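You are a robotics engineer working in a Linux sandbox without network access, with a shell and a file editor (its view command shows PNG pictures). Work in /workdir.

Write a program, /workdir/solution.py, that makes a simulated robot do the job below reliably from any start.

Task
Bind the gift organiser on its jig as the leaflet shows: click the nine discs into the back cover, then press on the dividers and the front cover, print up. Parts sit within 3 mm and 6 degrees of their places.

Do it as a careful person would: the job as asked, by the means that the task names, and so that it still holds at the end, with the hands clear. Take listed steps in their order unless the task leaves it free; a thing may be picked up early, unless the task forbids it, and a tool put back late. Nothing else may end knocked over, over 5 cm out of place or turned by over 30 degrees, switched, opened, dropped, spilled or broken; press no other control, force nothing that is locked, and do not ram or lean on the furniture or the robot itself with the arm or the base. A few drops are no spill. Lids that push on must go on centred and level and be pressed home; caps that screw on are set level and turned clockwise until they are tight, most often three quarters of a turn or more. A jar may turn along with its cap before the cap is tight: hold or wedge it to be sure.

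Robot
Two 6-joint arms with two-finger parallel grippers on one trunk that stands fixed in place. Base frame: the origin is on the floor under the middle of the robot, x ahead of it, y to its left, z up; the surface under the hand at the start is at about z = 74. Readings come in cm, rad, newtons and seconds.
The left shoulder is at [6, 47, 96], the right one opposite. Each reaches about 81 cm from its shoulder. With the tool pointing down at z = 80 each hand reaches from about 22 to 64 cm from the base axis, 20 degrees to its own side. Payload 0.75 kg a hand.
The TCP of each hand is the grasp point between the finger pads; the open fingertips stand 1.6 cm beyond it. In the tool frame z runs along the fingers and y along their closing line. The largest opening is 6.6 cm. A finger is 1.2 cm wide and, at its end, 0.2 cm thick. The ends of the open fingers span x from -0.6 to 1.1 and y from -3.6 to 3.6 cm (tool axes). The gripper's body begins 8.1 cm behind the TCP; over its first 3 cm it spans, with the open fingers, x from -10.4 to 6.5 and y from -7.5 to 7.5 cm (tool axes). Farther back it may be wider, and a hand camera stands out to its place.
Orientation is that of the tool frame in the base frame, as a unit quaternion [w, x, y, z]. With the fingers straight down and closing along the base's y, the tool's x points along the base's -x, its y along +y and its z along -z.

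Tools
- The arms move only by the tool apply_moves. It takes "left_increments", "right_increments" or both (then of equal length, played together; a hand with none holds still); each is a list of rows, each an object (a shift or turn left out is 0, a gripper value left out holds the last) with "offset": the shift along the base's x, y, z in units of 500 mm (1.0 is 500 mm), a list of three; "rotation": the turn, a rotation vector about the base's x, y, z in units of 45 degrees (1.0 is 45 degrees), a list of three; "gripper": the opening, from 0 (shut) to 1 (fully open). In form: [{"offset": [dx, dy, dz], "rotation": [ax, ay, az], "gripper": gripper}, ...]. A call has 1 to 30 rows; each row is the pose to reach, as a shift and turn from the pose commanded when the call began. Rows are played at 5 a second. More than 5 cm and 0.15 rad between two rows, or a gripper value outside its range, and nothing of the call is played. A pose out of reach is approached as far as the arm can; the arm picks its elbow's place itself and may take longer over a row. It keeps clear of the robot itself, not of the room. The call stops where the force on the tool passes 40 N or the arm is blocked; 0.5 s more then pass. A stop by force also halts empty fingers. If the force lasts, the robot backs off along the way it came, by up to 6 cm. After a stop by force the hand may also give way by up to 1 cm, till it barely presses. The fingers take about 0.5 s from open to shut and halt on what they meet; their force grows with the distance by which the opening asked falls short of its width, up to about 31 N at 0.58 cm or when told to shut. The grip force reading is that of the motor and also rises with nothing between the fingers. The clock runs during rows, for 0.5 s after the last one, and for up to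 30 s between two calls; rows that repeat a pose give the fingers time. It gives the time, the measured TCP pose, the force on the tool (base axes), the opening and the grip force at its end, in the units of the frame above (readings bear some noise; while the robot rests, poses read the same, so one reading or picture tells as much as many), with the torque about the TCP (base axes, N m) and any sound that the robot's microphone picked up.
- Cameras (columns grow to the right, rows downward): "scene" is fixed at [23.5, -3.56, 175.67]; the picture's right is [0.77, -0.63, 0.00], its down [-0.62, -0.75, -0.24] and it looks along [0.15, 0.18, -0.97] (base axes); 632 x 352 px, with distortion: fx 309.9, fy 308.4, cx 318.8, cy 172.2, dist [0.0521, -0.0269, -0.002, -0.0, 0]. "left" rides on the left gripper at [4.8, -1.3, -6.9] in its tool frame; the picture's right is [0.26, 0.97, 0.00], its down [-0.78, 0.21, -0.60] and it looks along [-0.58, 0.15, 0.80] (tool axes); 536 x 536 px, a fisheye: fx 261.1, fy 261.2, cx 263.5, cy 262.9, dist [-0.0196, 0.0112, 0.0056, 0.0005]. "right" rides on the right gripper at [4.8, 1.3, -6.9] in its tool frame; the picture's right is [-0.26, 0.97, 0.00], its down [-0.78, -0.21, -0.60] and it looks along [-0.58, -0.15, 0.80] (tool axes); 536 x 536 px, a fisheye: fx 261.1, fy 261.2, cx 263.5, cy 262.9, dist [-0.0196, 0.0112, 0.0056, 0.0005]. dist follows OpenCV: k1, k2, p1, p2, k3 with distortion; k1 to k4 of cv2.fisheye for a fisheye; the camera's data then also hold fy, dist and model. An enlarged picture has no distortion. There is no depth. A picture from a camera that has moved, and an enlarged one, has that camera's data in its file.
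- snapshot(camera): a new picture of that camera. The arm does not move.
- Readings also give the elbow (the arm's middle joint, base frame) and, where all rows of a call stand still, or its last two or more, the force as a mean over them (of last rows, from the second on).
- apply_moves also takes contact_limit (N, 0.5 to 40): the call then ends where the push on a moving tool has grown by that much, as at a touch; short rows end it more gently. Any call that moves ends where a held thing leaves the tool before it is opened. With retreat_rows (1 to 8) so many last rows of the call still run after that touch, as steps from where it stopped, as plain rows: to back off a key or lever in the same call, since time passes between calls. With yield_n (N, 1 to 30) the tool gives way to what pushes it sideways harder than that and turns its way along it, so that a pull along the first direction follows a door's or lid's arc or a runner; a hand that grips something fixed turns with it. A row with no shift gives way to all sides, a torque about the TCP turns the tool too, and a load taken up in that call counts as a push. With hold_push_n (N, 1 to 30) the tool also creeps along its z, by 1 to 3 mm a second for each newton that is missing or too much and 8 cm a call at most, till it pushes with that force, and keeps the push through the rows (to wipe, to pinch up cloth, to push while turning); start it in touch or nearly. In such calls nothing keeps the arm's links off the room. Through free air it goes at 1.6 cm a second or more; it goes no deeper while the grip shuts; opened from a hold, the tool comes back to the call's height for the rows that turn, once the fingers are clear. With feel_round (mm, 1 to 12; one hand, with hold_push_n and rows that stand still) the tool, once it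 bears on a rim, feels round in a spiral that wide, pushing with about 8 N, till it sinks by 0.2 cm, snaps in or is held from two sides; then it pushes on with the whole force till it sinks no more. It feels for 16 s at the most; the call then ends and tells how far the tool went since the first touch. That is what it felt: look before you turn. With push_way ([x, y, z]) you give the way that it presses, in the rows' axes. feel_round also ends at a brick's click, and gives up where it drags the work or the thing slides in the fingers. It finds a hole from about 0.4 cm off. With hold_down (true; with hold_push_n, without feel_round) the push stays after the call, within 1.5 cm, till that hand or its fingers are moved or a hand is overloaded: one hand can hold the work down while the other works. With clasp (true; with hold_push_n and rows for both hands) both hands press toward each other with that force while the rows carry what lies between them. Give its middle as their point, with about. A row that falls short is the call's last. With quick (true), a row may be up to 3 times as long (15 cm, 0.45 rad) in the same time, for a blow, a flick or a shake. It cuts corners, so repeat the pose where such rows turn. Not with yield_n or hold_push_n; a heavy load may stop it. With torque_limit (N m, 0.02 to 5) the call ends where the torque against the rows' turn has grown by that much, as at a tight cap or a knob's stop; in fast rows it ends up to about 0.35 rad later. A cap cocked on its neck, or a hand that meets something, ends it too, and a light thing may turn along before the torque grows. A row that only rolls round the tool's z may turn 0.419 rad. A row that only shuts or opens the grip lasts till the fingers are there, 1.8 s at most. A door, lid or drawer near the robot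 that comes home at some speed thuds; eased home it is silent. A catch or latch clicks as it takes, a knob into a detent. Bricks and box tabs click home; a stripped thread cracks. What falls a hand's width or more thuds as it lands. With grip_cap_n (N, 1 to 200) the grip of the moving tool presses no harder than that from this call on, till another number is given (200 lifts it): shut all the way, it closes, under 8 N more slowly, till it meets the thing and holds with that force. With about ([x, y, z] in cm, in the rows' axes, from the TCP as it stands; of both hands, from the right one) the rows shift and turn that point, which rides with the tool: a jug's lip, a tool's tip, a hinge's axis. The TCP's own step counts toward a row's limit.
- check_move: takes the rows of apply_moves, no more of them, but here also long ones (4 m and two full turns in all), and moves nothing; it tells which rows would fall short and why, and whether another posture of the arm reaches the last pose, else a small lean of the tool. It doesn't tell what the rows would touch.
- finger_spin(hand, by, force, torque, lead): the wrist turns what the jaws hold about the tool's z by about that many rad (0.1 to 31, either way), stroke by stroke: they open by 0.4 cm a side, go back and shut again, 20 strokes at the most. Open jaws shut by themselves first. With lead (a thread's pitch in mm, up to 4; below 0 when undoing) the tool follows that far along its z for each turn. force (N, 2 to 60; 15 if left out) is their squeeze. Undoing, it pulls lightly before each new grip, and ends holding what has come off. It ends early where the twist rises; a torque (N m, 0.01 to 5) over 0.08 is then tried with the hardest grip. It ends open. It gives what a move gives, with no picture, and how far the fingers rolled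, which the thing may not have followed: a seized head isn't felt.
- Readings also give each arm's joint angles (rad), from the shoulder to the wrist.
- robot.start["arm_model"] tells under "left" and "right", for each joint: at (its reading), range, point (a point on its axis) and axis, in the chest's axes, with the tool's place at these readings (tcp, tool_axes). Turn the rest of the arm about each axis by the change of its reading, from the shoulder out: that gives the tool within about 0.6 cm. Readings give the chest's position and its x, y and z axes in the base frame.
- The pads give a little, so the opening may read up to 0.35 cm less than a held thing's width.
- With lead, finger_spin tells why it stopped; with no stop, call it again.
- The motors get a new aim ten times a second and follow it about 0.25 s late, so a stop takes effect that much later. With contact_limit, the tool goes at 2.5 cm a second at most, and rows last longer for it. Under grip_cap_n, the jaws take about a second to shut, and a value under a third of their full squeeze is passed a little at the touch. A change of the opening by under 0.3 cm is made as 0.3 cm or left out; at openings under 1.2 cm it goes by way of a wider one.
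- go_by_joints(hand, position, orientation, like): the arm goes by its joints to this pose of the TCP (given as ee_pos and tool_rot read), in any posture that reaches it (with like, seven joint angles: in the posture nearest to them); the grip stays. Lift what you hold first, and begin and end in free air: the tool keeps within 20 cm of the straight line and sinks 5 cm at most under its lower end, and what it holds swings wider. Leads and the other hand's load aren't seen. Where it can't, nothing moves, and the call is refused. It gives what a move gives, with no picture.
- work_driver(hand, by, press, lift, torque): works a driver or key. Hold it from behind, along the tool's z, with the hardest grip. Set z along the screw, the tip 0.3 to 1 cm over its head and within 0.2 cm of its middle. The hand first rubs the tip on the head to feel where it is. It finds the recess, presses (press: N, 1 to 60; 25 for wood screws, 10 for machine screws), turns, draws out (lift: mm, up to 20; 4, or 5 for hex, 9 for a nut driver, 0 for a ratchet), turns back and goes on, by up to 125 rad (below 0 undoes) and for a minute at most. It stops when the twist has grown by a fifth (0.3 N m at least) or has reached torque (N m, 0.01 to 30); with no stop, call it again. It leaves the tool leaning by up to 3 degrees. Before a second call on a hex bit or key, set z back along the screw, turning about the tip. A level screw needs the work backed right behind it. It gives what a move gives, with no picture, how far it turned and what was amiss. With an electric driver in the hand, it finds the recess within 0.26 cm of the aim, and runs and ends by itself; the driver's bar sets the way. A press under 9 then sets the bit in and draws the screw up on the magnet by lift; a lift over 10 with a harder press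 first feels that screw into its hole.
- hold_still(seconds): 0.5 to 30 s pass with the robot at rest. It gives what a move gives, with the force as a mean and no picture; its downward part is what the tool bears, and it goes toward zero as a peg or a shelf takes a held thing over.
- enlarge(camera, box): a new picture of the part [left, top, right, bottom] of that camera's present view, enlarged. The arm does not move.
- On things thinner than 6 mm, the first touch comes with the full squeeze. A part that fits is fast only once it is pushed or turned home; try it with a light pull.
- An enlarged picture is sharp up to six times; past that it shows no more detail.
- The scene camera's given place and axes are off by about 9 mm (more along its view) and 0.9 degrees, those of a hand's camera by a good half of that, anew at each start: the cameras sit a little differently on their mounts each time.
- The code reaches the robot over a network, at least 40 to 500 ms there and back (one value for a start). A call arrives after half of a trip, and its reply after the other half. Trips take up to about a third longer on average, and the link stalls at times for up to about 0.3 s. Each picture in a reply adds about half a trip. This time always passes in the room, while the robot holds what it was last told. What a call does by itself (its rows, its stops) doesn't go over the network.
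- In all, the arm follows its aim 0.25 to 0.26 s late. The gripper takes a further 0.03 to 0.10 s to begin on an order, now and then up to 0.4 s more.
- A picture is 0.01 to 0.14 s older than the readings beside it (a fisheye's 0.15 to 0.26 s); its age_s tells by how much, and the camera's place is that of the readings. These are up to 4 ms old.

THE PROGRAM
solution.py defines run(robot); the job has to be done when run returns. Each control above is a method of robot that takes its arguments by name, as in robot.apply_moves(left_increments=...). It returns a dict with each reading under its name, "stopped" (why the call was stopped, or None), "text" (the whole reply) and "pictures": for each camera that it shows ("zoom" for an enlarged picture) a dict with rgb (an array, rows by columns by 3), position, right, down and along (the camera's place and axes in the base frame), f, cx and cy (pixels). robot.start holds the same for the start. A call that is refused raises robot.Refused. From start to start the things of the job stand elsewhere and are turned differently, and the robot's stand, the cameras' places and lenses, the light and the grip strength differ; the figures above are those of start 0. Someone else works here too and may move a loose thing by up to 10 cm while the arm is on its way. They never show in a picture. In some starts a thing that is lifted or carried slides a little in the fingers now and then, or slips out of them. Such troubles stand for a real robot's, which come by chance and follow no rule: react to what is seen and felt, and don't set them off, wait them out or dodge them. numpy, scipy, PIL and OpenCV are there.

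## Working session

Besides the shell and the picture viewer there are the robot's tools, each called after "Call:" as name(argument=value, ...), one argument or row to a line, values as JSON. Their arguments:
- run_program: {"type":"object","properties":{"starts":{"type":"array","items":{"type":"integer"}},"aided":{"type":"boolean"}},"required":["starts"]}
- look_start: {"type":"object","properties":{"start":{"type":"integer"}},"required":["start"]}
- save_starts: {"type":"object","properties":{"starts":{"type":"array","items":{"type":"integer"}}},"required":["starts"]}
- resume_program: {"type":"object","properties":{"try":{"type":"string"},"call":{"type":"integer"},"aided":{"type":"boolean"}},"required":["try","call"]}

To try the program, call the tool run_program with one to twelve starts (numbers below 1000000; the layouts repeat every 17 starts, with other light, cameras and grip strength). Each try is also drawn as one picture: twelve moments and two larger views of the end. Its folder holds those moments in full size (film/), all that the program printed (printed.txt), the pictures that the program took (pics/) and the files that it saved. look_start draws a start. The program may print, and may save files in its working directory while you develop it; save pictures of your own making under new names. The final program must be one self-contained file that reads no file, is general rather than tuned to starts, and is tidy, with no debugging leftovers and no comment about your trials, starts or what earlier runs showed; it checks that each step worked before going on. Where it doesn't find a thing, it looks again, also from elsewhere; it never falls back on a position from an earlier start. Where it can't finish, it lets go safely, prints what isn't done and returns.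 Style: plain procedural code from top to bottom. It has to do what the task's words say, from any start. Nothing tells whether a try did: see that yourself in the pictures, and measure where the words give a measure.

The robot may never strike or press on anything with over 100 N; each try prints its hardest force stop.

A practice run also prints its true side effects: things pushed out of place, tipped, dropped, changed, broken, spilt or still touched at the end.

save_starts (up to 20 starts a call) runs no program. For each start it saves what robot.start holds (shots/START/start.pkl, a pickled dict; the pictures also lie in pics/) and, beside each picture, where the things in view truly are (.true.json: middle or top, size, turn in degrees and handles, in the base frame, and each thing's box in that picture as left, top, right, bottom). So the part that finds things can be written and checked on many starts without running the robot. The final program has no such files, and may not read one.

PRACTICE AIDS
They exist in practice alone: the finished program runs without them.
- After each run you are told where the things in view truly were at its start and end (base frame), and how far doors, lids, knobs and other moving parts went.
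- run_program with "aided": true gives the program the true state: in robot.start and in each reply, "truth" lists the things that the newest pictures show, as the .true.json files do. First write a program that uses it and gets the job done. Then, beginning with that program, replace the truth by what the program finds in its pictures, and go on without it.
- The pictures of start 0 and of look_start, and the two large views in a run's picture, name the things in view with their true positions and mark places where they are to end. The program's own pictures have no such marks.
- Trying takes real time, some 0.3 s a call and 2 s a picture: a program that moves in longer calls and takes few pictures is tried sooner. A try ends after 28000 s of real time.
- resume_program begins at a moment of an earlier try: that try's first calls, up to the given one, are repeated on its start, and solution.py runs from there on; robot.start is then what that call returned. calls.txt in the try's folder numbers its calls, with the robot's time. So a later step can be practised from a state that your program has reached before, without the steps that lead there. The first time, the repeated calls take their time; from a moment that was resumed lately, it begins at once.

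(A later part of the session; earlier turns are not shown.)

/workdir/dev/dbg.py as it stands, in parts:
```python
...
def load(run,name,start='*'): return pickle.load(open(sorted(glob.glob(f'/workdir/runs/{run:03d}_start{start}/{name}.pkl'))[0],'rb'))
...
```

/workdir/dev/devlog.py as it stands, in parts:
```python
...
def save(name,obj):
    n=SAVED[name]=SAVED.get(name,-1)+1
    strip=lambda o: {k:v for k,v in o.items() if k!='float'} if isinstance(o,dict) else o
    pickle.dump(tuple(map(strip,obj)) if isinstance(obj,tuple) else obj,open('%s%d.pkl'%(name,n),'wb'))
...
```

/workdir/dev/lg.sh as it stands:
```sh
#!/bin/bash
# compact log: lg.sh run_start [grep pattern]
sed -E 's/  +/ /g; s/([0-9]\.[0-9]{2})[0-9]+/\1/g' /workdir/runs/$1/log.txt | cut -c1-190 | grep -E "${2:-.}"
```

View /workdir/runs/042_start192/film.png

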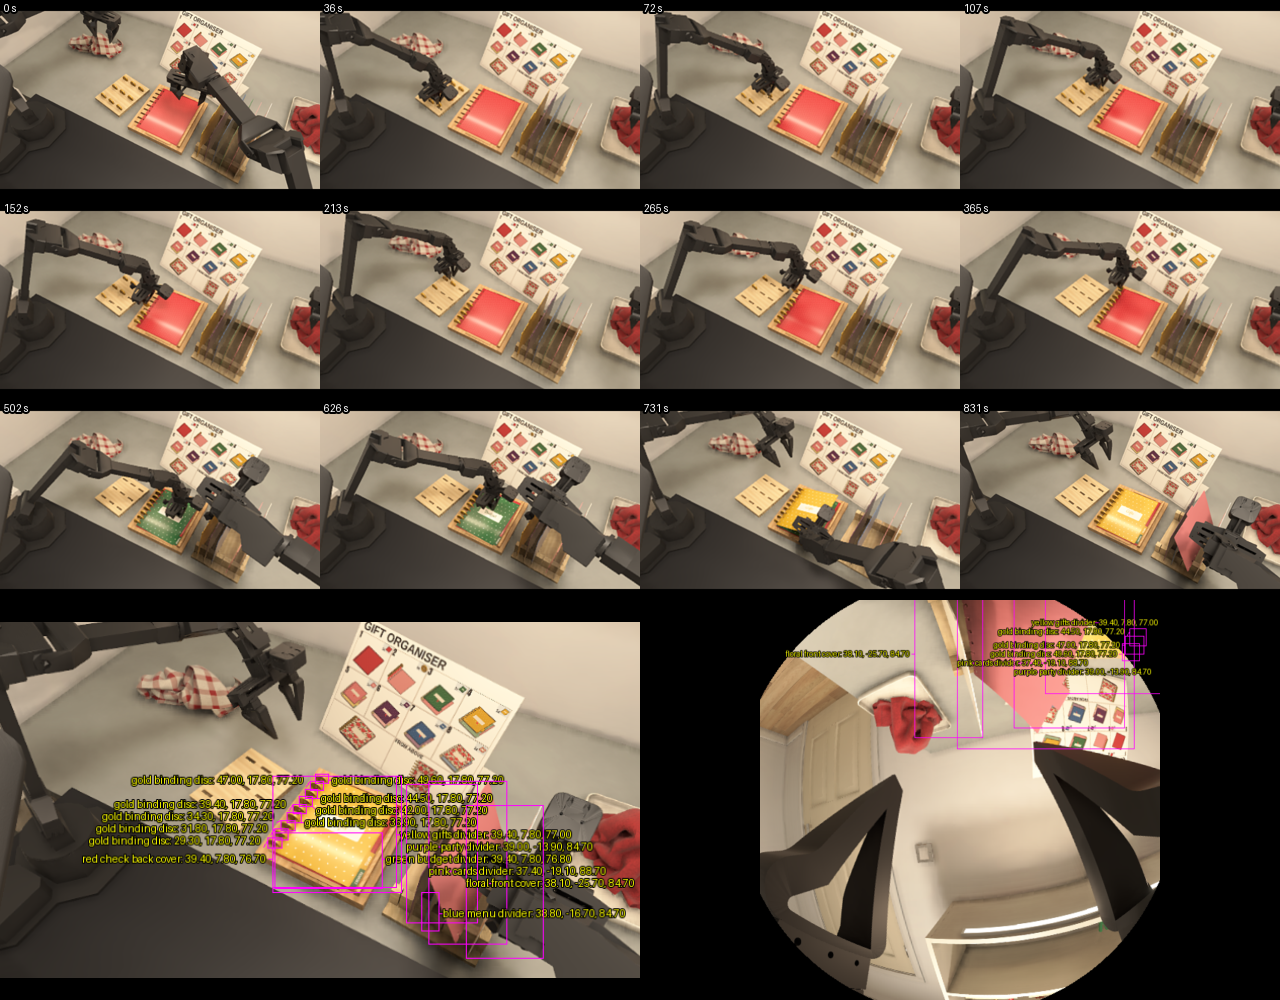

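```bash
cd /workdir/dev && cat st2.py; python3 st2.py 2>&1 | tail -30; ./lg.sh 032_start184 '=====|held thing|lifted' | cut -c1-150
```

```text
import sys,glob,re
import numpy as np
np.set_printoptions(precision=2,suppress=True,linewidth=200)
def nums(s): return np.array([float(x) for x in re.findall(r'-?\d+\.?\d*(?:e-?\d+)?',s)])
for d in sorted(glob.glob('/workdir/runs/%s_start*'%sys.argv[1])):
    t=open(d+'/log.txt').read(); out=[]
    for part in t.split('===== ')[0].split('=== DISC ')[1:]:
        h=[nums(l)[4:6] for l in part.split('\n') if l.startswith('held')]
        if h: out.append('%.1f,%.1f'%tuple(h[0])+('>%.1f,%.1f'%tuple(h[-1]) if np.abs(h[0]-h[-1]).max()>.25 else ''))
        else: out.append('--')
    o2=[]
    for part in t.split('===== ')[1:]:
        if '\nlifted' not in part: continue
        seg=part.split('\nlifted')[1].split('\nlaid')[0]
        r=[nums(l.split('[')[2]) for l in seg.split('\n') if l.startswith('sheet')]
        for i,x in enumerate(r):
            if (i and (np.abs(x[:3]).max()>1.5 or np.abs(x[3:]).max()>.4)) or np.abs(x[:3]).max()>3 or np.abs(x[3:]).max()>1.5: o2.append('%s%d %s'%(part[:2],i,x))
    print(d.split('_')[-1][5:].rjust(3),' '.join(out),*o2,sep='\n      ')
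Traceback (most recent call last):
  File "/workdir/dev/st2.py", line 5, in <module>
    for d in sorted(glob.glob('/workdir/runs/%s_start*'%sys.argv[1])):
                                                        ~~~~~~~~^^^
IndexError: list index out of range
===== green 435.1
 467.0 r [ 0.05 0.15 23.75] 7 p [ 36.04 -14.43 106.45] F [-2.2, -1.6, -1.1] w 0.0 21.6 stops so far: 1, the hardest at 40 N | stopped in row 4 (right 
lifted [ 0.6 0.5 -0.03 7.25 0.42 7.97]
lifted [-1.57 -0.8 1.47 -1.05 0.45 -1.04]
===== yellow 583.8
lifted [-0.66 -0.36 0.63 -1.08 0.62 -0.55]
===== pink 659.1
lifted [-0.62 -0.44 1.01 -0.95 0.4 -0.59]
===== purple 737.5
lifted [-0.54 -0.26 0.65 -0.38 0.64 -0.2 ]
===== blue 816.2
lifted [-0.19 -0.14 -0.03 -0.48 0.88 0.03]
===== floral 894.2
lifted [-0.33 0.25 0.28 -0.15 0.74 0.23]
```

```bash
cd /workdir/dev && ./lg.sh 042_start196 | awk '/===== green/{f=1} f' | grep -v "^ [0-9.]* l" | head -90 | cut -c1-150
```

```text
===== green 372.0
watch [ 1.23 0.97 0.52 0.08 -0.05 0.08] 0.87
sheet None [-90.97 -2.08 1.94 -1.25 -28.81 -1.31] 0.83 [-0.99 -2.55 -0.09 -0.07 -0.06 -0.16]
sheet None [-90.94 -2.14 1.99 -1.25 -28.81 -1.31] 0.83 [-0.96 -0.07 -0.08 -0. -0.06 -0.01]
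sheet None [-90.94 -2.14 1.99 -1.25 -28.81 -1.31] 0.83 [-0.96 -0. -0.08 -0. -0.06 -0. ]
likeness
 [[0. 0.71 0.13 0.36 0. 0.02]
 [0. 0.05 0.1 0.59 0.38 0.04]
 [0.35 0. 0.03 0.25 0.61 0.04]
 [0.5 0. 0.46 0.11 0.11 0.07]
 [0.1 0. 0.66 0.09 0.04 0.24]
 [0.03 0. 0.26 0.01 0. 0.44]]
 382.6 r [ -7.46 22.03 -11.03] 10 g6.6 p [ 24.27 -16.51 100.86] F [1.2, -9.2, -2.3] w 6.58 0.0 
 384.2 r [ 0.43 0.06 -3.67] 4 p [ 24.73 -16.18 97.56] F [-1.3, 0.2, 4.9] w 6.58 0.2 
glance [0.02 0.01 0.06 0.01 0.02 0. ]
sheet yellow [-90.95 -1.95 1.84 -1.28 -28.79 -1.3 ] 0.84 [-0.96 0.22 -0.05 -0.03 -0.07 0.03]
corner [ 1.47 -0.15 0.53 -0.23 0.13 0.89] 0.55 lean 0.01 0.66
 390.1 r [ 0.25 -3.78 0.62] 4 g1.5 p [ 24.91 -20.05 97.38] F [0.3, 12.1, -0.4] w 1.47 0.0 
 392.1 r [ 1.49 0.28 -2.78] 6 p [ 26.46 -19.7 95.3 ] F [-1.1, 1.3, 5.8] w 1.47 0.0 
stage [-0.12 0.11 -0.11 0.17 0.1 0.28]
 393.9 r [ 1.68 0.01 -1.46] 5 p [ 28.13 -19.69 93.77] F [-1.4, 1.5, 5.8] w 1.47 0.1 
stage [ 0.25 0.01 -0.13 0.05 -0. 0.04]
 395.5 r [ 1.26 0.09 -1.22] 4 p [ 29.37 -19.64 92.54] F [-0.9, 2.1, 6.1] w 1.47 0.0 
stage [ 0.14 0.01 -0.09 0.02 -0.04 -0.01]
 397.1 r [ 0.86 0.09 -0.86] 4 p [ 30.18 -19.69 91.58] F [-3.1, -2.8, 3.8] w 1.47 0.0 
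stage [ 0.41 0.12 -0.32 0.12 -0.15 0.04]
glance [-0.02 -0.01 0.06 0.02 -0.01 0.01]
sheet yellow [-91.06 -1.91 1.81 -1.28 -28.79 -1.3 ] 0.84 [-1.07 0.05 -0.04 0.01 -0.07 0.01]
 399.5 r [0. 0. 0.] 2 g0.0 p [ 30.19 -19.67 91.57] F [-2.1, -1.9, 3.8] w 0.02 33.1 
 401.3 r [0.19 0.46 4.49] 5 p [ 30.27 -19.5 94.73] F [1.9, -1.6, -9.3] w 0.2 0.1 
 403.5 r [-0.04 -0.04 22.96] 7 p [ 30.46 -19.06 118.12] F [-1.7, -7.6, -8.9] w 0.02 33.3 
lifted [-0.85 -0.43 0.8 -0.47 0.48 -0.12]
 405.5 r [ 0.83 15.02 -1.56] 6 p [ 31.32 -4.19 116.71] F [-2.8, -12.3, -6.8] w 0.02 33.4 
 408.3 r [ -0.21 13.22 -19.6 ] 10 p [31.07 8.78 97.53] F [-6.3, -16.1, 3.4] w 0.0 32.9 
glance [ 0.01 -0. 0.06 0.01 0.01 -0. ]
sheet green [-66.05 5.25 9.08 -5.09 -1.02 2.36] 0.86 [-8.2 0.18 9.92 -2.1 2.68 -0.45]
 411.2 r [ 1.52 -1.81 1.39] 6 p [32.07 7.81 97.77] F [-0.6, 12.5, 2.4] w 0.0 26.1 
 412.8 r [0.04 0.19 8.1 ] 4 p [ 32.67 7.91 104.1 ] F [-0.5, -1.1, -7.2] w 0.0 26.2 
 415.2 r [ -3.33 -21.44 5.04] 8 g6.6 p [ 29.42 -13.46 111.6 ] F [1.2, 12.3, 2.7] w 6.58 0.1 
watch [ 1.4 0.6 0.77 -0.09 -0.12 0.13] 0.69
sheet green [ 0.58 -0.18 -0.25 0.12 -0.1 0.81] 0.48 [ 0.58 -0.18 -0.25 0.12 0.35 0.39]
sheet green [ 1.08 0.44 0.14 -5.01 -0.45 0.65] 0.94 [ 1.05 0.5 6.14 -0.12 0.13 0.07]
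watch [0.17 0.91 0.49 0.06 0.92 0.1 ] 0.71
sheet green [ 1.31 0.77 0.3 0.12 -0.05 0.89] 0.44 [1.31 0.77 0.3 0.12 0.4 0.47]
sheet green [ 2.24 0.11 0.02 -5.1 -0.57 0.59] 0.95 [ 2.23 0.23 6.02 -0.21 0.01 -0.18]
watch [ 1.97 0.7 0.75 -0.13 -0.27 0.42] 0.67
sheet green [ 0.5 -0.78 0.32 0.22 -0.12 0.38] 0.41 [ 0.5 -0.78 0.32 0.22 0.33 -0.04]
sheet green [ 0.42 0.35 -0.17 -5.01 -0.12 0.38] 0.93 [ 0.4 0.37 5.83 -0.2 0.15 -0.1 ]
watch [0.23 0.88 0.56 0.08 0.9 0.12] 0.71
sheet green [-1.64 0.63 -0.47 0.16 -0.55 0.65] 0.49 [-1.64 0.63 -0.47 0.16 -0.1 0.23]
sheet green [ 2.17 0.1 0.22 -5.07 -0.59 0.57] 0.96 [ 2.17 0.21 6.22 -0.15 0.29 -0.19]
watch [0.08 1.12 0.31 0.15 0.96 0.07] 0.66
sheet green [-1.81 0.15 -0.04 0.14 -0.56 0.6 ] 0.47 [-1.81 0.15 -0.04 0.14 -0.11 0.18]
sheet green [ 2.3 -0.06 0.21 -5.1 -0.59 0.59] 0.95 [ 2.31 0.06 6.21 -0.18 0.29 -0.2 ]
watch [0.12 1.12 0.31 0.13 0.95 0.1 ] 0.66
sheet green [ 1.28 0.73 0.45 0.13 -0.06 0.86] 0.43 [1.28 0.73 0.45 0.13 0.39 0.44]
sheet green [ 2.31 -0.06 0.24 -5.09 -0.59 0.58] 0.96 [ 2.31 0.06 6.24 -0.17 -0.01 -0.2 ]
watch [0.19 1.04 0.42 0.11 0.93 0.13] 0.66
sheet green [ 1.33 0.6 0.53 0.11 -0.13 0.78] 0.44 [1.33 0.6 0.53 0.11 0.32 0.36]
sheet green [ 2.21 0.02 0.57 -5.1 -0.64 0.56] 0.96 [ 2.2 0.14 6.57 -0.12 0.24 -0.2 ]
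watch [0.07 1.16 0.31 0.16 0.97 0.08] 0.65
sheet green [-1.82 -0.07 0.16 0.12 -0.59 0.58] 0.47 [-1.82 -0.07 0.16 0.12 -0.14 0.16]
sheet green [ 2.33 -0.11 0.36 -5.1 -0.6 0.59] 0.96 [ 2.33 0.01 6.36 -0.16 -0.02 -0.2 ]
watch [ 1.71 0.63 0.81 -0.08 -0.22 0.29] 0.66
sheet green [ 0.88 0.73 0.11 0.21 -0.13 0.67] 0.46 [0.88 0.73 0.11 0.21 0.32 0.25]
sheet green [ 0.7 0.52 0.91 -5.04 -0.36 0.51] 0.93 [ 0.67 0.56 6.91 -0.04 0.23 -0.02]
watch [0.19 0.97 0.52 0.12 0.9 0.14] 0.66
sheet green [ 1.23 0.78 0.3 0.14 -0.06 0.83] 0.45 [1.23 0.78 0.3 0.14 0.39 0.41]
sheet green [ 2.23 0.07 0.18 -5.07 -0.58 0.58] 0.96 [ 2.22 0.19 6.18 -0.16 0. -0.19]
watch [ 1.41 0.68 0.85 -0.07 -0.11 0.12] 0.66
sheet green [ 0.51 0.1 0.05 0.34 -0.16 0.36] 0.41 [ 0.51 0.1 0.05 0.34 0.29 -0.06]
sheet green [ 1.03 0.34 0.01 -5.01 -0.06 0.67] 0.97 [ 1.01 0.39 6.01 -0.19 0.51 0.08]
watch [ 1.88 0.72 0.8 -0.14 -0.28 0.4 ] 0.65
sheet green [ 0.51 -0.72 0.2 0.24 -0.13 0.37] 0.42 [ 0.51 -0.72 0.2 0.24 0.32 -0.05]
sheet green [ 0.49 0.4 -0.3 -4.98 -0.1 0.42] 0.96 [ 0.47 0.43 5.7 -0.2 0.17 -0.08]
watch [0.16 1.05 0.39 0.13 0.88 0.12] 0.66
sheet green [ 1.11 0.64 0.43 0.18 -0.17 0.68] 0.43 [1.11 0.64 0.43 0.18 0.28 0.26]
sheet green [ 2.26 -0.01 0.85 -5.08 -0.68 0.59] 0.95 [ 2.26 0.11 6.85 -0.06 0.21 -0.18]
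watch [0.06 1.05 0.41 0.11 0.96 0.08] 0.68
sheet green [-1.8 0.14 -0.04 0.14 -0.58 0.58] 0.47 [-1.8 0.14 -0.04 0.14 -0.13 0.16]
sheet green [ 2.3 0.02 0.14 -5.09 -0.59 0.59] 0.97 [ 2.3 0.15 6.14 -0.18 -0.01 -0.19]
watch [0.08 1.12 0.34 0.15 0.95 0.08] 0.66
sheet green [ 1.29 0.69 0.49 0.12 -0.06 0.86] 0.43 [1.29 0.69 0.49 0.12 0.39 0.44]
sheet green [ 2.33 -0.08 0.3 -5.1 -0.59 0.59] 0.96 [ 2.34 0.04 6.3 -0.17 0.29 -0.19]
watch [0.07 1.11 0.38 0.16 0.95 0.08] 0.66
sheet green [ 1.41 0.61 0.55 0.12 -0.1 0.85] 0.43 [1.41 0.61 0.55 0.12 0.35 0.43]
sheet green [ 2.36 -0.09 0.51 -5.09 -0.61 0.62] 0.97 [ 2.37 0.03 6.51 -0.12 0.27 -0.17]
watch [0.04 1.05 0.42 0.14 0.96 0.07] 0.66
sheet green [-1.73 0.17 -0.04 0.13 -0.57 0.61] 0.47 [-1.73 0.17 -0.04 0.13 -0.12 0.19]
sheet green [ 2.33 0.01 0.17 -5.09 -0.59 0.59] 0.96 [ 2.33 0.13 6.17 -0.18 0.28 -0.19]
```

```bash
cd /workdir/dev
cat vis.py
```

```text
import numpy as np
import cv2
from scipy.optimize import linear_sum_assignment
from scipy.spatial.transform import Rotation


# ---------------------------------------------------------------- geometry

def turn(vector):
    return Rotation.from_rotvec(np.asarray(vector, float)).as_matrix()


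def turn_of(matrix):
    return Rotation.from_matrix(matrix[:3, :3]).as_rotvec()


def rx(degrees):
    return turn([np.radians(degrees), 0, 0])


def ry(degrees):
    return turn([0, np.radians(degrees), 0])


def rz(degrees):
    return turn([0, 0, np.radians(degrees)])


def frame(place=(0, 0, 0), axes=None):
    T = np.eye(4)
    T[:3, 3] = place
    if axes is not None:
        T[:3, :3] = axes
    return T


def inv(T):
    return frame(-T[:3, :3].T @ T[:3, 3], T[:3, :3].T)


def carry(T, points):
    return np.asarray(points, float) @ T[:3, :3].T + T[:3, 3]


def camera_frame(pic):
    axes = np.column_stack([pic['right'], pic['down'], pic['along']])
    return frame(pic['position'], Rotation.from_matrix(axes).as_matrix())


def tool_frame(reply, hand):
    w, x, y, z = reply[hand + '_tool_rot']
    return frame(reply[hand + '_ee_pos'], Rotation.from_quat([x, y, z, w]).as_matrix())


def pixels(pic, points):
    """Pixels of points given in the camera's own axes."""
    x, y, z = points[..., 0], points[..., 1], points[..., 2]
    model = pic.get('model')
    if model == 'fisheye':
        k = pic['dist']
        r = np.maximum(np.hypot(x, y), 1e-9)
        a = np.arctan2(r, z)
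        a2 = a * a
        s = a * (1 + a2 * (k[0] + a2 * (k[1] + a2 * (k[2] + a2 * k[3])))) / r
        s = np.where(a < 1.3, s, 1e3)
        x, y = x * s, y * s
    else:
        z = np.maximum(z, 1e-3)
        x, y = x / z, y / z
        if pic.get('dist') is not None:
            k1, k2, p1, p2, k3 = pic['dist']
            r2 = np.minimum(x * x + y * y, 2.0)
            s = 1 + r2 * (k1 + r2 * (k2 + r2 * k3))
            x, y = (x * s + 2 * p1 * x * y + p2 * (r2 + 2 * x * x),
                    y * s + p1 * (r2 + 2 * y * y) + 2 * p2 * x * y)
    return np.stack([pic['cx'] + pic['f'] * x, pic['cy'] + pic.get('fy', pic['f']) * y], -1)


def in_view(pic, uv, margin=2):
    h, w = pic['rgb'].shape[:2]
    ok = (uv[..., 0] > margin) & (uv[..., 0] < w - 1 - margin) & (uv[..., 1] > margin) & (uv[..., 1] < h - 1 - margin)
    if pic.get('model') == 'fisheye':
        ok &= np.hypot(uv[..., 0] - pic['cx'], uv[..., 1] - pic['cy']) < 1.06 * pic['f'] - margin
    return ok


def colours(pic, uv):
    """Red, green and blue at these pixels, and how golden they are whatever the light."""
    if 'float' not in pic:
        rgb = np.asarray(pic['rgb'], np.float32)
        pic['float'] = np.dstack([rgb, 700 * (rgb[..., 1] - rgb[..., 2]) / (rgb.sum(2) + 40)])
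    flat = uv.reshape(-1, uv.shape[-2], 2).astype(np.float32)
    out = cv2.remap(pic['float'], flat, None, cv2.INTER_LINEAR, borderMode=cv2.BORDER_REPLICATE)
    return out.reshape(uv.shape[:-1] + (4,))


# ---------------------------------------------------------------- fitting outlines to a picture

RED, GREEN, BLUE, GOLD = np.eye(4)
BRIGHT = 0.58 * (RED + GREEN + BLUE)
WOOD = 0.8 * RED - 0.5 * BLUE
ANY = np.zeros(4)


def edge(a, b, side, contrast=BRIGHT, step=0.25):
    """Rows of point, direction, side and the change of colour expected toward that side."""
    a, b = np.asarray(a, float), np.asarray(b, float)
    length = np.linalg.norm(b - a)
    n = max(1, int(round(length / step)))
    points = a + np.outer((np.arange(n) + 0.5) / n, b - a)
    return np.hstack([points, np.tile(np.r_[(b - a) / length, side, contrast], (n, 1))])


def edge_profiles(pic, T, model, reach):
    """For each model point: its pixel, the outline's normal there, and the edge strength along that normal."""
    P = carry(T, model[:, :3])
    uv = pixels(pic, P)
    along = pixels(pic, P + 0.01 * model[:, 3:6] @ T[:3, :3].T) - uv
    along /= np.maximum(np.linalg.norm(along, axis=1, keepdims=True), 1e-9)
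    normal = along[:, ::-1] * [1, -1]
    side = pixels(pic, P + 0.01 * model[:, 6:9] @ T[:3, :3].T) - uv
    normal *= np.where((side * normal).sum(1) < 0, -1, 1)[:, None]
    s = np.arange(-2 * int(reach) - 4, 2 * int(reach) + 5) / 2
    grid = uv[:, None] + s[None, :, None] * normal[:, None]
    profile = sum(colours(pic, grid + k * along[:, None]) for k in (-1.5, -0.5, 0.5, 1.5)) / 4
    change = (profile[:, 4:] + profile[:, 3:-1] - profile[:, 1:-3] - profile[:, :-4]) / 2
    strength = np.where(model[:, 9:].any(1)[:, None], np.einsum('nsc,nc->ns', change, model[:, 9:]),
                        np.linalg.norm(change[..., :3], axis=2))
    strength = np.where(in_view(pic, grid[:, 2:-2]), strength, 0)
    if 'hidden' in pic:
        at = np.clip(np.round(grid[:, 2:-2]).astype(int), 0, np.array(pic['hidden'].shape[::-1]) - 1)
        strength = np.where(pic['hidden'][at[..., 1], at[..., 0]], 0, strength)
    return uv, normal, s[2:-2], strength


def find_edges(pic, T, model, reach, least=12):
    uv, normal, s, strength = edge_profiles(pic, T, model, reach)
    mid = strength[:, 1:-1]
    peak = (mid >= strength[:, :-2]) & (mid > strength[:, 2:]) & (strength[:, :-2] > 0) & (strength[:, 2:] > 0)
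    score = np.where(peak & (mid > least), np.sqrt(np.maximum(mid, 0)) * np.exp(-(s[1:-1] / reach) ** 2), 0)
    i, n = score.argmax(1) + 1, np.arange(len(model))
    a, b, c = strength[n, i - 1], strength[n, i], strength[n, i + 1]
    shift = s[i] + 0.25 * (a - c) / np.minimum(a - 2 * b + c, -1e-6)
    weight = np.where(score.max(1) > 0, np.clip(b / 50, 0.2, 1), 0)
    return uv, normal, np.where(weight > 0, shift, 0), weight


def fit_outline(views, model, T0, spread, reaches, pivot=(0, 0, 0), start=None):
    """Refine a thing's pose T so that its outline meets the edges in views, a list of (picture, camera from world).

    spread: how far T0 may be off (degrees about, then cm along, the thing's axes at pivot). Returns the pose and,
    for each view and point, whether an edge lies on it."""
    P = frame(pivot)
    sigma = np.r_[np.radians(spread[:3]), spread[3:]]
    T = T0 if start is None else start
    for reach in reaches:
        M = model(T) if callable(model) else model
        D = inv(T0 @ P) @ T @ P
        x = np.r_[turn_of(D), D[:3, 3]]
        rows, shifts, weights = [], [], []
        for pic, C in views:
            uv, normal, shift, weight = find_edges(pic, C @ T, M, reach)
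            J = np.empty((len(M), 6))
            for k, d in enumerate(np.eye(6) * 1e-4):
                nudged = C @ T @ P @ frame(d[3:], turn(d[:3])) @ inv(P)
                J[:, k] = ((pixels(pic, carry(nudged, M[:, :3])) - uv) * normal).sum(1) / 1e-4
            rows.append(np.where(weight[:, None] > 0, J, 0))
            shifts.append(shift)
            weights.append(weight)
        J, shift, weight = np.vstack(rows), np.concatenate(shifts), np.concatenate(weights)
        d = np.zeros(6)
        for width in np.geomspace(reach, max(reach / 6, 0.5), 8):
            w = weight / (1 + ((shift - J @ d) / width) ** 2) ** 2 / max(width, 1.0) ** 2
            d = np.linalg.solve(J.T @ (w[:, None] * J) + np.diag(sigma ** -2.0), J.T @ (w * shift) - x / sigma ** 2)
        T = T @ P @ frame(d[3:], turn(d[:3])) @ inv(P)
    return T, ((weight > 0) & (np.abs(shift - J @ d) < 1.0)).reshape(len(views), -1)


def best_shift(pic, T, model, shifts, gap=2.0):
    """The shift of the model (in its own axes) at which its outline shows the most contrast, and that contrast."""
    _, normal, _, _ = edge_profiles(pic, T, model, 1)
    signed = model[:, 9:].any(1)
    scores = []
    for part in np.array_split(shifts, 1 + len(shifts) * len(model) // 200000):
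        uv = pixels(pic, carry(T, model[None, :, :3] + part[:, None]))
        change = colours(pic, uv + gap * normal) - colours(pic, uv - gap * normal)
        strength = np.where(signed, np.einsum('snc,nc->sn', change, model[:, 9:]), np.linalg.norm(change[..., :3], axis=2))
        scores.append(np.where(in_view(pic, uv), np.tanh(strength / 50), 0).mean(1))
    scores = np.concatenate(scores)
    return shifts[scores.argmax()], scores.max()


def contrast_at(pic, T, model, normal, moves, pivot, gap):
    """How much contrast the outline shows after each of these moves (turn about pivot, then shift; its own axes)."""
    turned = np.einsum('sij,nj->sni', turn(moves[:, :3]), model[:, :3] - pivot) + (pivot + moves[:, None, 3:])
    uv = pixels(pic, carry(T, turned))
    change = colours(pic, uv + gap * normal) - colours(pic, uv - gap * normal)
    strength = np.where(model[:, 9:].any(1), np.einsum('snc,nc->sn', change, model[:, 9:]), np.linalg.norm(change[..., :3], axis=2))
    return np.where(in_view(pic, uv), np.tanh(strength / 50), 0).mean(1)


def search_pose(pic, T, model, spread, pivot, count=2400):
    """The pose near T at which the outline shows the most contrast: the best of many tries breed the next ones."""
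    rng = np.random.default_rng(0)
    pivot = np.asarray(pivot, float)
    sigma = np.r_[np.radians(spread[:3]), spread[3:]]
    _, normal, _, _ = edge_profiles(pic, T, model, 1)
    moves = rng.normal(size=(3 * count, 6)) * sigma
    for n, gap in enumerate((5, 4, 3, 2.5, 2, 1.5)):
        scores = contrast_at(pic, T, model, normal, moves, pivot, gap) - 0.004 * ((moves / sigma) ** 2).sum(1)
        best = moves[np.argsort(-scores)[:count // 40]]
        young = best[rng.integers(len(best), size=count)] + rng.normal(size=(count, 6)) * sigma * 0.35 * 0.7 ** n
        moves = np.vstack([best, young])
    return T @ frame(pivot + best[0, 3:], turn(best[0, :3])) @ frame(-pivot), scores.max()


def lattice(*axes):
    return np.stack(np.meshgrid(*axes, indexing='ij'), -1).reshape(-1, len(axes))


def span(half, step):
    n = int(round(half / step))
    return np.arange(-n, n + 1) * step


# ---------------------------------------------------------------- the fingers

def finger_outline(width):
    parts = []
    for s in (-1, 1):
        front, back = np.array([0.82, s * (width / 2 + 0.166), 1.6]), np.array([-0.157, s * width / 2, 1.6])
        up_front, up_back = np.array([0.204, s * 0.419, -1]), np.array([-0.348, s * 0.091, -1])
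        parts += [edge(back + [0.15, 0, 0], back + [0.85, 0, 0], (0, 0, 1), step=0.07),
                  edge(front + 0.2 * up_front, front + 2.2 * up_front, (0, 0, 1), step=0.14),
                  edge(back + 0.2 * up_back, back + 2.7 * up_back, (0, 0, 1), step=0.16)]
    return np.vstack(parts)


def fit_fingers(pic, nominal, width):
    """Where the tool truly is in the camera's axes, from the outline of its open fingers."""
    model = finger_outline(width)
    shift, _ = best_shift(pic, nominal, model, lattice(span(1.5, 0.15), span(1.35, 0.15), span(1.5, 0.3)), gap=3)
    T, on = fit_outline([(pic, np.eye(4))], model, nominal, [0.15, 0.15, 0.15, 0.6, 0.6, 0.6], [6, 4, 3, 2],
                        pivot=inv(nominal)[:3, 3], start=nominal @ frame(shift))
    return T, on.mean()


# ---------------------------------------------------------------- discs and their holder
# A disc's frame has x along its axis. The holder's has its origin on its top, and x along the discs' axes.

RADIUS = 1.6
HALF_THICK = 0.35
SEATS = [np.array([7.0 * i, 5.2 * j, 0.7]) for j in (-1, 0, 1) for i in (-1, 0, 1)]


def disc_outline(centre, eye, lowest, step=0.2):
    """The outline of an upright disc as seen from eye, without what lies under the height lowest."""
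    rounding = 0.25
    ray = (centre - eye) / np.linalg.norm(centre - eye)
    e1 = np.cross(ray, [1, 0, 0])
    e1 /= np.linalg.norm(e1)
    angles = np.linspace(0, 2 * np.pi, 240)[:, None]
    out = np.cos(angles) * e1 + np.sin(angles) * np.cross(ray, e1)
    for _ in range(3):
        radial = out * [0, 1, 1]
        radial /= np.maximum(np.linalg.norm(radial, axis=1, keepdims=True), 1e-9)
        P = centre + (RADIUS - rounding) * radial + (HALF_THICK - rounding) * np.sign(out) * [1, 0, 0] + rounding * out
        rays = (P - eye) / np.linalg.norm(P - eye, axis=1, keepdims=True)
        out = out - (out * rays).sum(1, keepdims=True) * rays
        out /= np.linalg.norm(out, axis=1, keepdims=True)
    flat = np.diff(P, axis=0)
    flat -= np.outer(flat @ ray, ray)
    way = np.r_[0, np.cumsum(np.linalg.norm(flat, axis=1))]
    at = np.arange(step / 2, way[-1], step)
    P, out = (np.column_stack([np.interp(at, way, a[:, k]) for k in range(3)]) for a in (P, out))
    along = np.cross(out, P - eye)
    along /= np.linalg.norm(along, axis=1, keepdims=True)
    return np.hstack([P, along, out, np.tile(-GOLD, (len(P), 1))])[P[:, 2] > lowest]


def slot_outline(x, y):
    parts = [edge((x + s * 0.39, y - 1.45, 0), (x + s * 0.39, y + 1.45, 0), (s, 0, 0), RED, 0.35) for s in (-1, 1)]
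    parts += [edge((x - 0.27, y + s * 1.6, 0), (x + 0.27, y + s * 1.6, 0), (0, s, 0), RED, 0.18) for s in (-1, 1)]
    return np.vstack(parts)


def holder_outline(eye, full):
    """The holder's rim, with discs in the seats listed in full and the other slots empty."""
    parts = [disc_outline(seat, eye, 0.2, 0.45) if k in full else slot_outline(*seat[:2]) for k, seat in enumerate(SEATS)]
    corners = np.array([[10, 8, 0], [-10, 8, 0], [-10, -8, 0], [10, -8, 0], [10, 8, 0]], float)
    for a, b in zip(corners[:-1], corners[1:]):
        inward = np.cross([0, 0, 1], b - a) / np.linalg.norm(b - a)
        side_shows = (eye - a) @ inward < 0
        parts.append(edge(a, b, inward, BRIGHT if side_shows else WOOD, 0.3))
    return np.vstack(parts)


# ---------------------------------------------------------------- the jig
# Its frame: the origin in the middle pocket, on the wood; x along the spine, y away from the cover, z up.

PITCH = 2.54
SPINE = -0.45
POCKETS = [np.array([k * PITCH, 0, 0.6]) for k in range(-4, 5)]


def jig_outline(eye, seated, bare=True):
    """The jig with discs in the pockets listed in seated; with bare, the back cover's edges too."""
    parts = [edge((-13.4, 2.74, 0), (13.4, 2.74, 0), (0, -1, 0), WOOD, 0.5)]
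    for k, centre in enumerate(POCKETS):
        x = centre[0]
        if k in seated:
            disc = disc_outline(centre, eye, 0.3, 0.3)
            ground = disc[:, 1] + (disc[:, 1] - eye[1]) * disc[:, 2] / (eye[2] - disc[:, 2])
            parts.append(disc[ground > SPINE + 0.2])
        else:
            parts.append(edge((x - 0.25, 1.6, 0), (x + 0.25, 1.6, 0), (0, 1, 0), RED, 0.17))
            for s in (-1, 1):
                parts.append(edge((x + s * 0.395, -0.2, 0), (x + s * 0.395, 1.45, 0), (s, 0, 0), RED, 0.27))
                parts.append(edge((x + s * 0.14, -1.19, 0.12), (x + s * 0.3, -1.19, 0.12), (0, 1, 0), RED))
        if k < 8 and bare:
            parts.append(edge((x + 0.6, SPINE, 0.12), (x + 1.94, SPINE, 0.12), (0, 1, 0), GREEN, 0.45))
    for s in (-1, 1):
        parts.append(edge((s * 13.69, 2.4, 0), (s * 13.69, -4, 0), (-s, 0, 0), WOOD, 0.45))
        if bare:
            parts.append(edge((s * 12.09, -1, 0.1), (s * 12.09, -19, 0.1), (s, 0, 0), GREEN, 0.6))
    return np.vstack(parts)


def jig_far_outline():
    """The jig's sides and the fence opposite the pockets."""
    parts = [edge((s * 13.69, -4, 0), (s * 13.69, -18.5, 0), (-s, 0, 0), WOOD, 0.45) for s in (-1, 1)]
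    return np.vstack(parts + [edge((-11.5, -20.85, 1.83), (11.5, -20.85, 1.83), (0, 1, 0), RED, 0.45),
                              edge((-11.5, -19.55, 1.3), (11.5, -19.55, 1.3), (0, -1, 0), BRIGHT, 0.7)])


# ---------------------------------------------------------------- searching the table

CELL = 0.4


def table_map(pic, C, xs, ys, z):
    """The table from above, as whether each cell is wooden or red, and whether it is red."""
    cells = lattice(xs, ys, [z]).reshape(len(xs), len(ys), 3)
    uv = pixels(pic, carry(C, cells))
    r, g, b, _ = np.moveaxis(colours(pic, uv), -1, 0)
    tint = np.dstack([g - b, r - g]) / (r + g + b + 30)[..., None]
    seen = in_view(pic, uv) & (r + g + b > 170)
    tint -= np.median(tint[seen], axis=0) if seen.any() else 0
    tint = np.clip((tint - (0.006, 0.07)) / (0.022, 0.08), 0, 1) * seen[..., None]
    return np.dstack([tint.max(2), tint[..., 1]]).astype(np.float32)


def search_table(pic, C, pattern, z, from_y):
    """The pose on the table at which a pattern of boxes (x, y, half sizes, tint) matches best, and how well."""
    offsets = span(np.linalg.norm(np.abs(pattern[0][:2]) + pattern[0][2:4]), CELL)
    xs, ys = np.arange(25 + offsets[0], 65 - offsets[0], CELL), np.arange(from_y + offsets[0], 55 - offsets[0], CELL)
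    tint = table_map(pic, C, xs, ys, z)
    best = (-1, None)
    for yaw in span(40, 4):
        local = lattice(offsets, offsets) @ rz(yaw)[:2, :2]
        template = np.zeros((len(local), 2), np.float32)
        mask = np.zeros((len(local), 2), np.float32)
        for box in pattern:
            inside = (np.abs(local - box[:2]) < box[2:4]).all(1)
            template[inside], mask[inside] = box[4:], 1
        shape = (len(offsets), len(offsets), 2)
        match = cv2.matchTemplate(tint, template.reshape(shape), cv2.TM_CCOEFF_NORMED, mask=mask.reshape(shape))
        match = np.where(np.isfinite(match) & (match <= 1), match, 0)
        i, j = np.unravel_index(match.argmax(), match.shape)
        if match[i, j] > best[0]:
            best = (match[i, j], frame([xs[i] - offsets[0], ys[j] - offsets[0], z], rz(yaw)))
    return best[1], best[0]


JIG_PATTERN = [(0, -9.7, 16, 14.5, 0, 0), (0, -9.7, 13.7, 12.5, 1, 0), (0, -9.95, 12.1, 9.5, 1, 1)]
HOLDER_PATTERN = [(0, 0, 12.5, 10.5, 0, 0), (0, 0, 10, 8, 1, 0)]
```

```bash
cd /workdir/dev && cat vis2.py; ls ../runs/042_start192/pics | tail -14; ls ../runs/042_start189/pics | tail -8
```

```text
# ---------------------------------------------------------------- the sheets
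# A sheet's frame: the origin in the middle of its spine; x along the spine, the sheet toward -y, its print toward z.

ORDER = ['green', 'yellow', 'pink', 'purple', 'blue', 'floral']
SLOT_PITCH = 3.0


def sheet_size(name):
    """Half the length of the spine, and the width without the tab."""
    return (12.05, 19.0) if name == 'floral' else (11.75, 18.0)


def tab_start(name):
    """Where a sheet's tab begins. The tabs step along the free edge in the order of binding."""
    return -11.4 + 4.56 * ORDER.index(name)


def fore_edge(name):
    """The pieces of the edge opposite the spine, as from x, to x and y."""
    half, width = sheet_size(name)
    if name not in ORDER[:5]:
        return [(0.5 - half, half - 0.5, -width)]
    tab = tab_start(name)
    pieces = [(0.5 - half, tab - 0.3, -width), (tab + 0.5, tab + 4.1, -width - 1), (tab + 4.9, half - 0.5, -width)]
    return [p for p in pieces if p[1] > p[0]]


def box_outline(left, right, near, far, contrast, step):
    """A rectangle on a sheet's face, with the change of colour expected toward its inside."""
    parts = [edge((x, near - 0.4, 0.1), (x, far + 0.4, 0.1), (s, 0, 0), contrast, step) for x, s in ((left, 1), (right, -1))]
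    parts += [edge((left + 0.4, y, 0.1), (right - 0.4, y, 0.1), (0, s, 0), contrast, step) for y, s in ((near, -1), (far, 1))]
    return np.vstack(parts)


def label_outline(name, step):
    return box_outline(*((-2.55, 3.8, -4.33, -15.6) if name == 'floral' else (-1.5, 2.55, -4.1, -14.65)), BRIGHT, step)


def face_outline(name, step=0.35):
    """A sheet seen from its printed side: its edges and its label, and on the cover the border of the print."""
    half, width = sheet_size(name)
    if name == 'floral':
        parts = [box_outline(-half, half, 0, -width, BRIGHT, step),
                 box_outline(0.37 - half, half - 0.37, -1.32, 0.37 - width, -BRIGHT, step)]
    else:
        parts = [edge((0.5 - half, 0, 0.1), (half - 0.5, 0, 0.1), (0, 1, 0), ANY, step)]
        parts += [edge((a, y, 0.1), (b, y, 0.1), (0, 1, 0), ANY, step) for a, b, y in fore_edge(name)]
        parts += [edge((s * half, -0.5, 0.1), (s * half, 0.5 - width, 0.1), (1, 0, 0), ANY, step) for s in (-1, 1)]
    return np.vstack(parts + [label_outline(name, step / 2)])


def rim_outline(name, slot, eye, far_end):
    """The cut edges of a sheet that stands in a slot of the sorter, seen from beside and above it."""
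    half, width = sheet_size(name)
    middle = -slot * SLOT_PITCH
    toward = np.sign(eye[2] - middle)
    parts = []
    for z, contrast in ((middle - 0.1 * toward, ANY), (middle + 0.1 * toward, BRIGHT)):
        parts.append(edge((-half, -4, z), (-half, 0.5 - width, z), (0, 0, -toward), contrast, 0.5))
        parts += [edge((a, y, z), (b, y, z), (0, 0, -toward), contrast, 0.7) for a, b, y in fore_edge(name)]
    if far_end:
        parts.append(edge((half, -4, middle), (half, 0.5 - width, middle), (1, 0, 0), ANY, 0.7))
    return np.vstack(parts)
543_right.json
543_right.png
546_left.json
546_left.png
550_left.json
550_left.png
551_right.json
551_right.png
554_left.json
554_left.png
557_left.json
557_left.png
558_right.json
558_right.png
448_right.json
448_right.png
451_left.json
451_left.png
455_left.json
455_left.png
456_right.json
456_right.png
```

```bash
cd /workdir/dev && python3 -c "
from PIL import Image
fs=['../runs/042_start192/pics/554_left.png','../runs/042_start192/pics/558_right.png','../runs/042_start189/pics/451_left.png','../runs/042_start189/pics/456_right.png']
im=Image.new('RGB',(1072,1072))
for i,f in enumerate(fs): im.paste(Image.open(f),((i%2)*536,(i//2)*536))
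im.save('/tmp/a.png')"; python3 - <<'E'
import json
d=json.load(open('/workdir/shots/8/pics/000_scene.true.json')) if __import__('os').path.exists('/workdir/shots/8/pics/000_scene.true.json') else None
for t in (d if isinstance(d,list) else d.get('things',d)):
    if 'disc' not in t['name']: print(t)
E
```

```text
{'name': 'green budget divider', 'centre': [39.4, -19.9, 84.7], 'size': [19.0, 23.5, 0.2], 'yaw': 90.0, 'tilt': 91, 'foot_top_z': [75.2, 94.2], 'box': [402, 191, 454, 249]}
{'name': 'yellow gifts divider', 'centre': [39.4, -10.9, 84.7], 'size': [19.0, 23.5, 0.2], 'yaw': 90.0, 'tilt': 91, 'foot_top_z': [75.2, 94.2], 'box': [358, 167, 426, 247]}
{'name': 'pink cards divider', 'centre': [39.4, -22.9, 84.7], 'size': [19.0, 23.5, 0.2], 'yaw': 90.0, 'tilt': 91, 'foot_top_z': [75.2, 94.2], 'box': [408, 199, 464, 259]}
{'name': 'purple party divider', 'centre': [39.4, -13.9, 84.7], 'size': [19.0, 23.5, 0.2], 'yaw': 90.0, 'tilt': 91, 'foot_top_z': [75.2, 94.2], 'box': [367, 175, 435, 254]}
{'name': 'blue menu divider', 'centre': [39.4, -16.9, 84.7], 'size': [19.0, 23.5, 0.2], 'yaw': 90.0, 'tilt': 91, 'foot_top_z': [75.2, 94.2], 'box': [375, 183, 445, 262]}
{'name': 'floral front cover', 'centre': [39.4, -26.0, 84.7], 'size': [19.0, 24.1, 0.2], 'yaw': -90.0, 'tilt': 90, 'foot_top_z': [75.2, 94.2], 'box': [402, 205, 477, 283]}
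{'name': 'red check back cover', 'centre': [39.4, 7.8, 76.7], 'size': [19.0, 24.1, 0.2], 'yaw': -90.0, 'tilt': 0, 'foot_top_z': [76.6, 76.7], 'box': [285, 124, 390, 224]}
```

View /tmp/a.png

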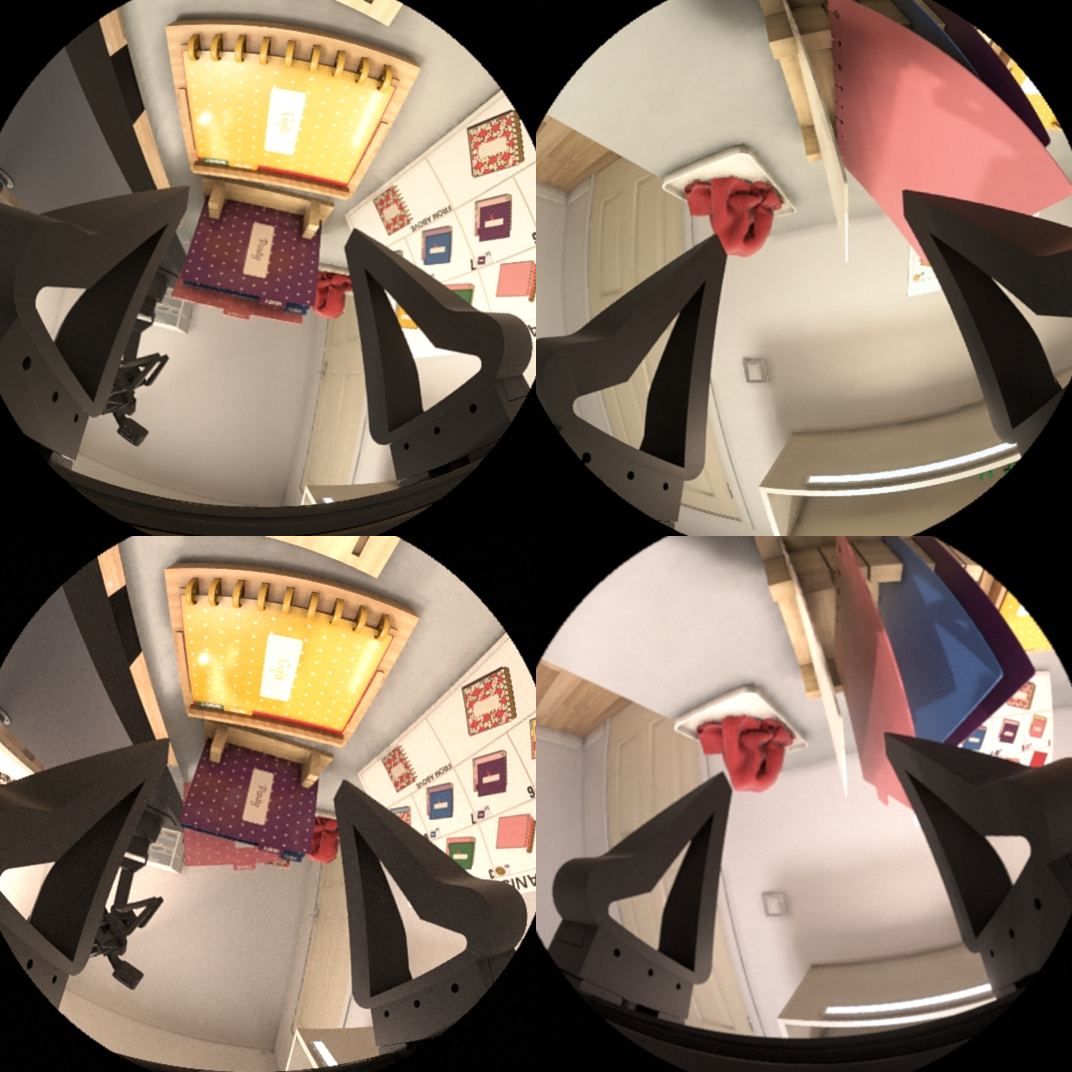

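```bash
cd /workdir/dev && ls ../runs/042_start187/pics | tail -8; python3 -c "
from PIL import Image
import glob
fs=sorted(glob.glob('../runs/042_start187/pics/*_left.png'))
a=Image.open(fs[-1]).crop((150,150,400,330)).resize((1000,720),Image.LANCZOS)
fr=sorted(glob.glob('../runs/042_start187/pics/*_right.png'))
b=Image.open(fr[-1]).crop((170,0,420,130)).resize((1000,520),Image.LANCZOS)
im=Image.new('RGB',(1000,1240)); im.paste(a,(0,0)); im.paste(b,(0,720)); im.save('/tmp/a.png')"; grep -h -o '"name": "sheet sorter"[^}]*' ../shots/*/pics/*.true.json | head -3
```

```text
567_left.json
567_left.png
569_left.json
569_left.png
572_left.json
572_left.png
574_left.json
574_left.png
"name": "sheet sorter", "centre": [42.9, -13.8, 77.1], "size": [19.0, 25.0, 6.2], "yaw": -97.0, "tilt": 0, "foot_top_z": [74.0, 80.2], "box": [-29, 74, 88, 228]
"name": "sheet sorter", "centre": [42.9, -13.8, 77.1], "size": [19.0, 25.0, 6.2], "yaw": -97.0, "tilt": 0, "foot_top_z": [74.0, 80.2], "box": [86, 111, 264, 298]
"name": "sheet sorter", "centre": [42.9, -13.8, 77.1], "size": [19.0, 25.0, 6.2], "yaw": -97.0, "tilt": 0, "foot_top_z": [74.0, 80.2], "box": [344, 265, 495, 337]
```

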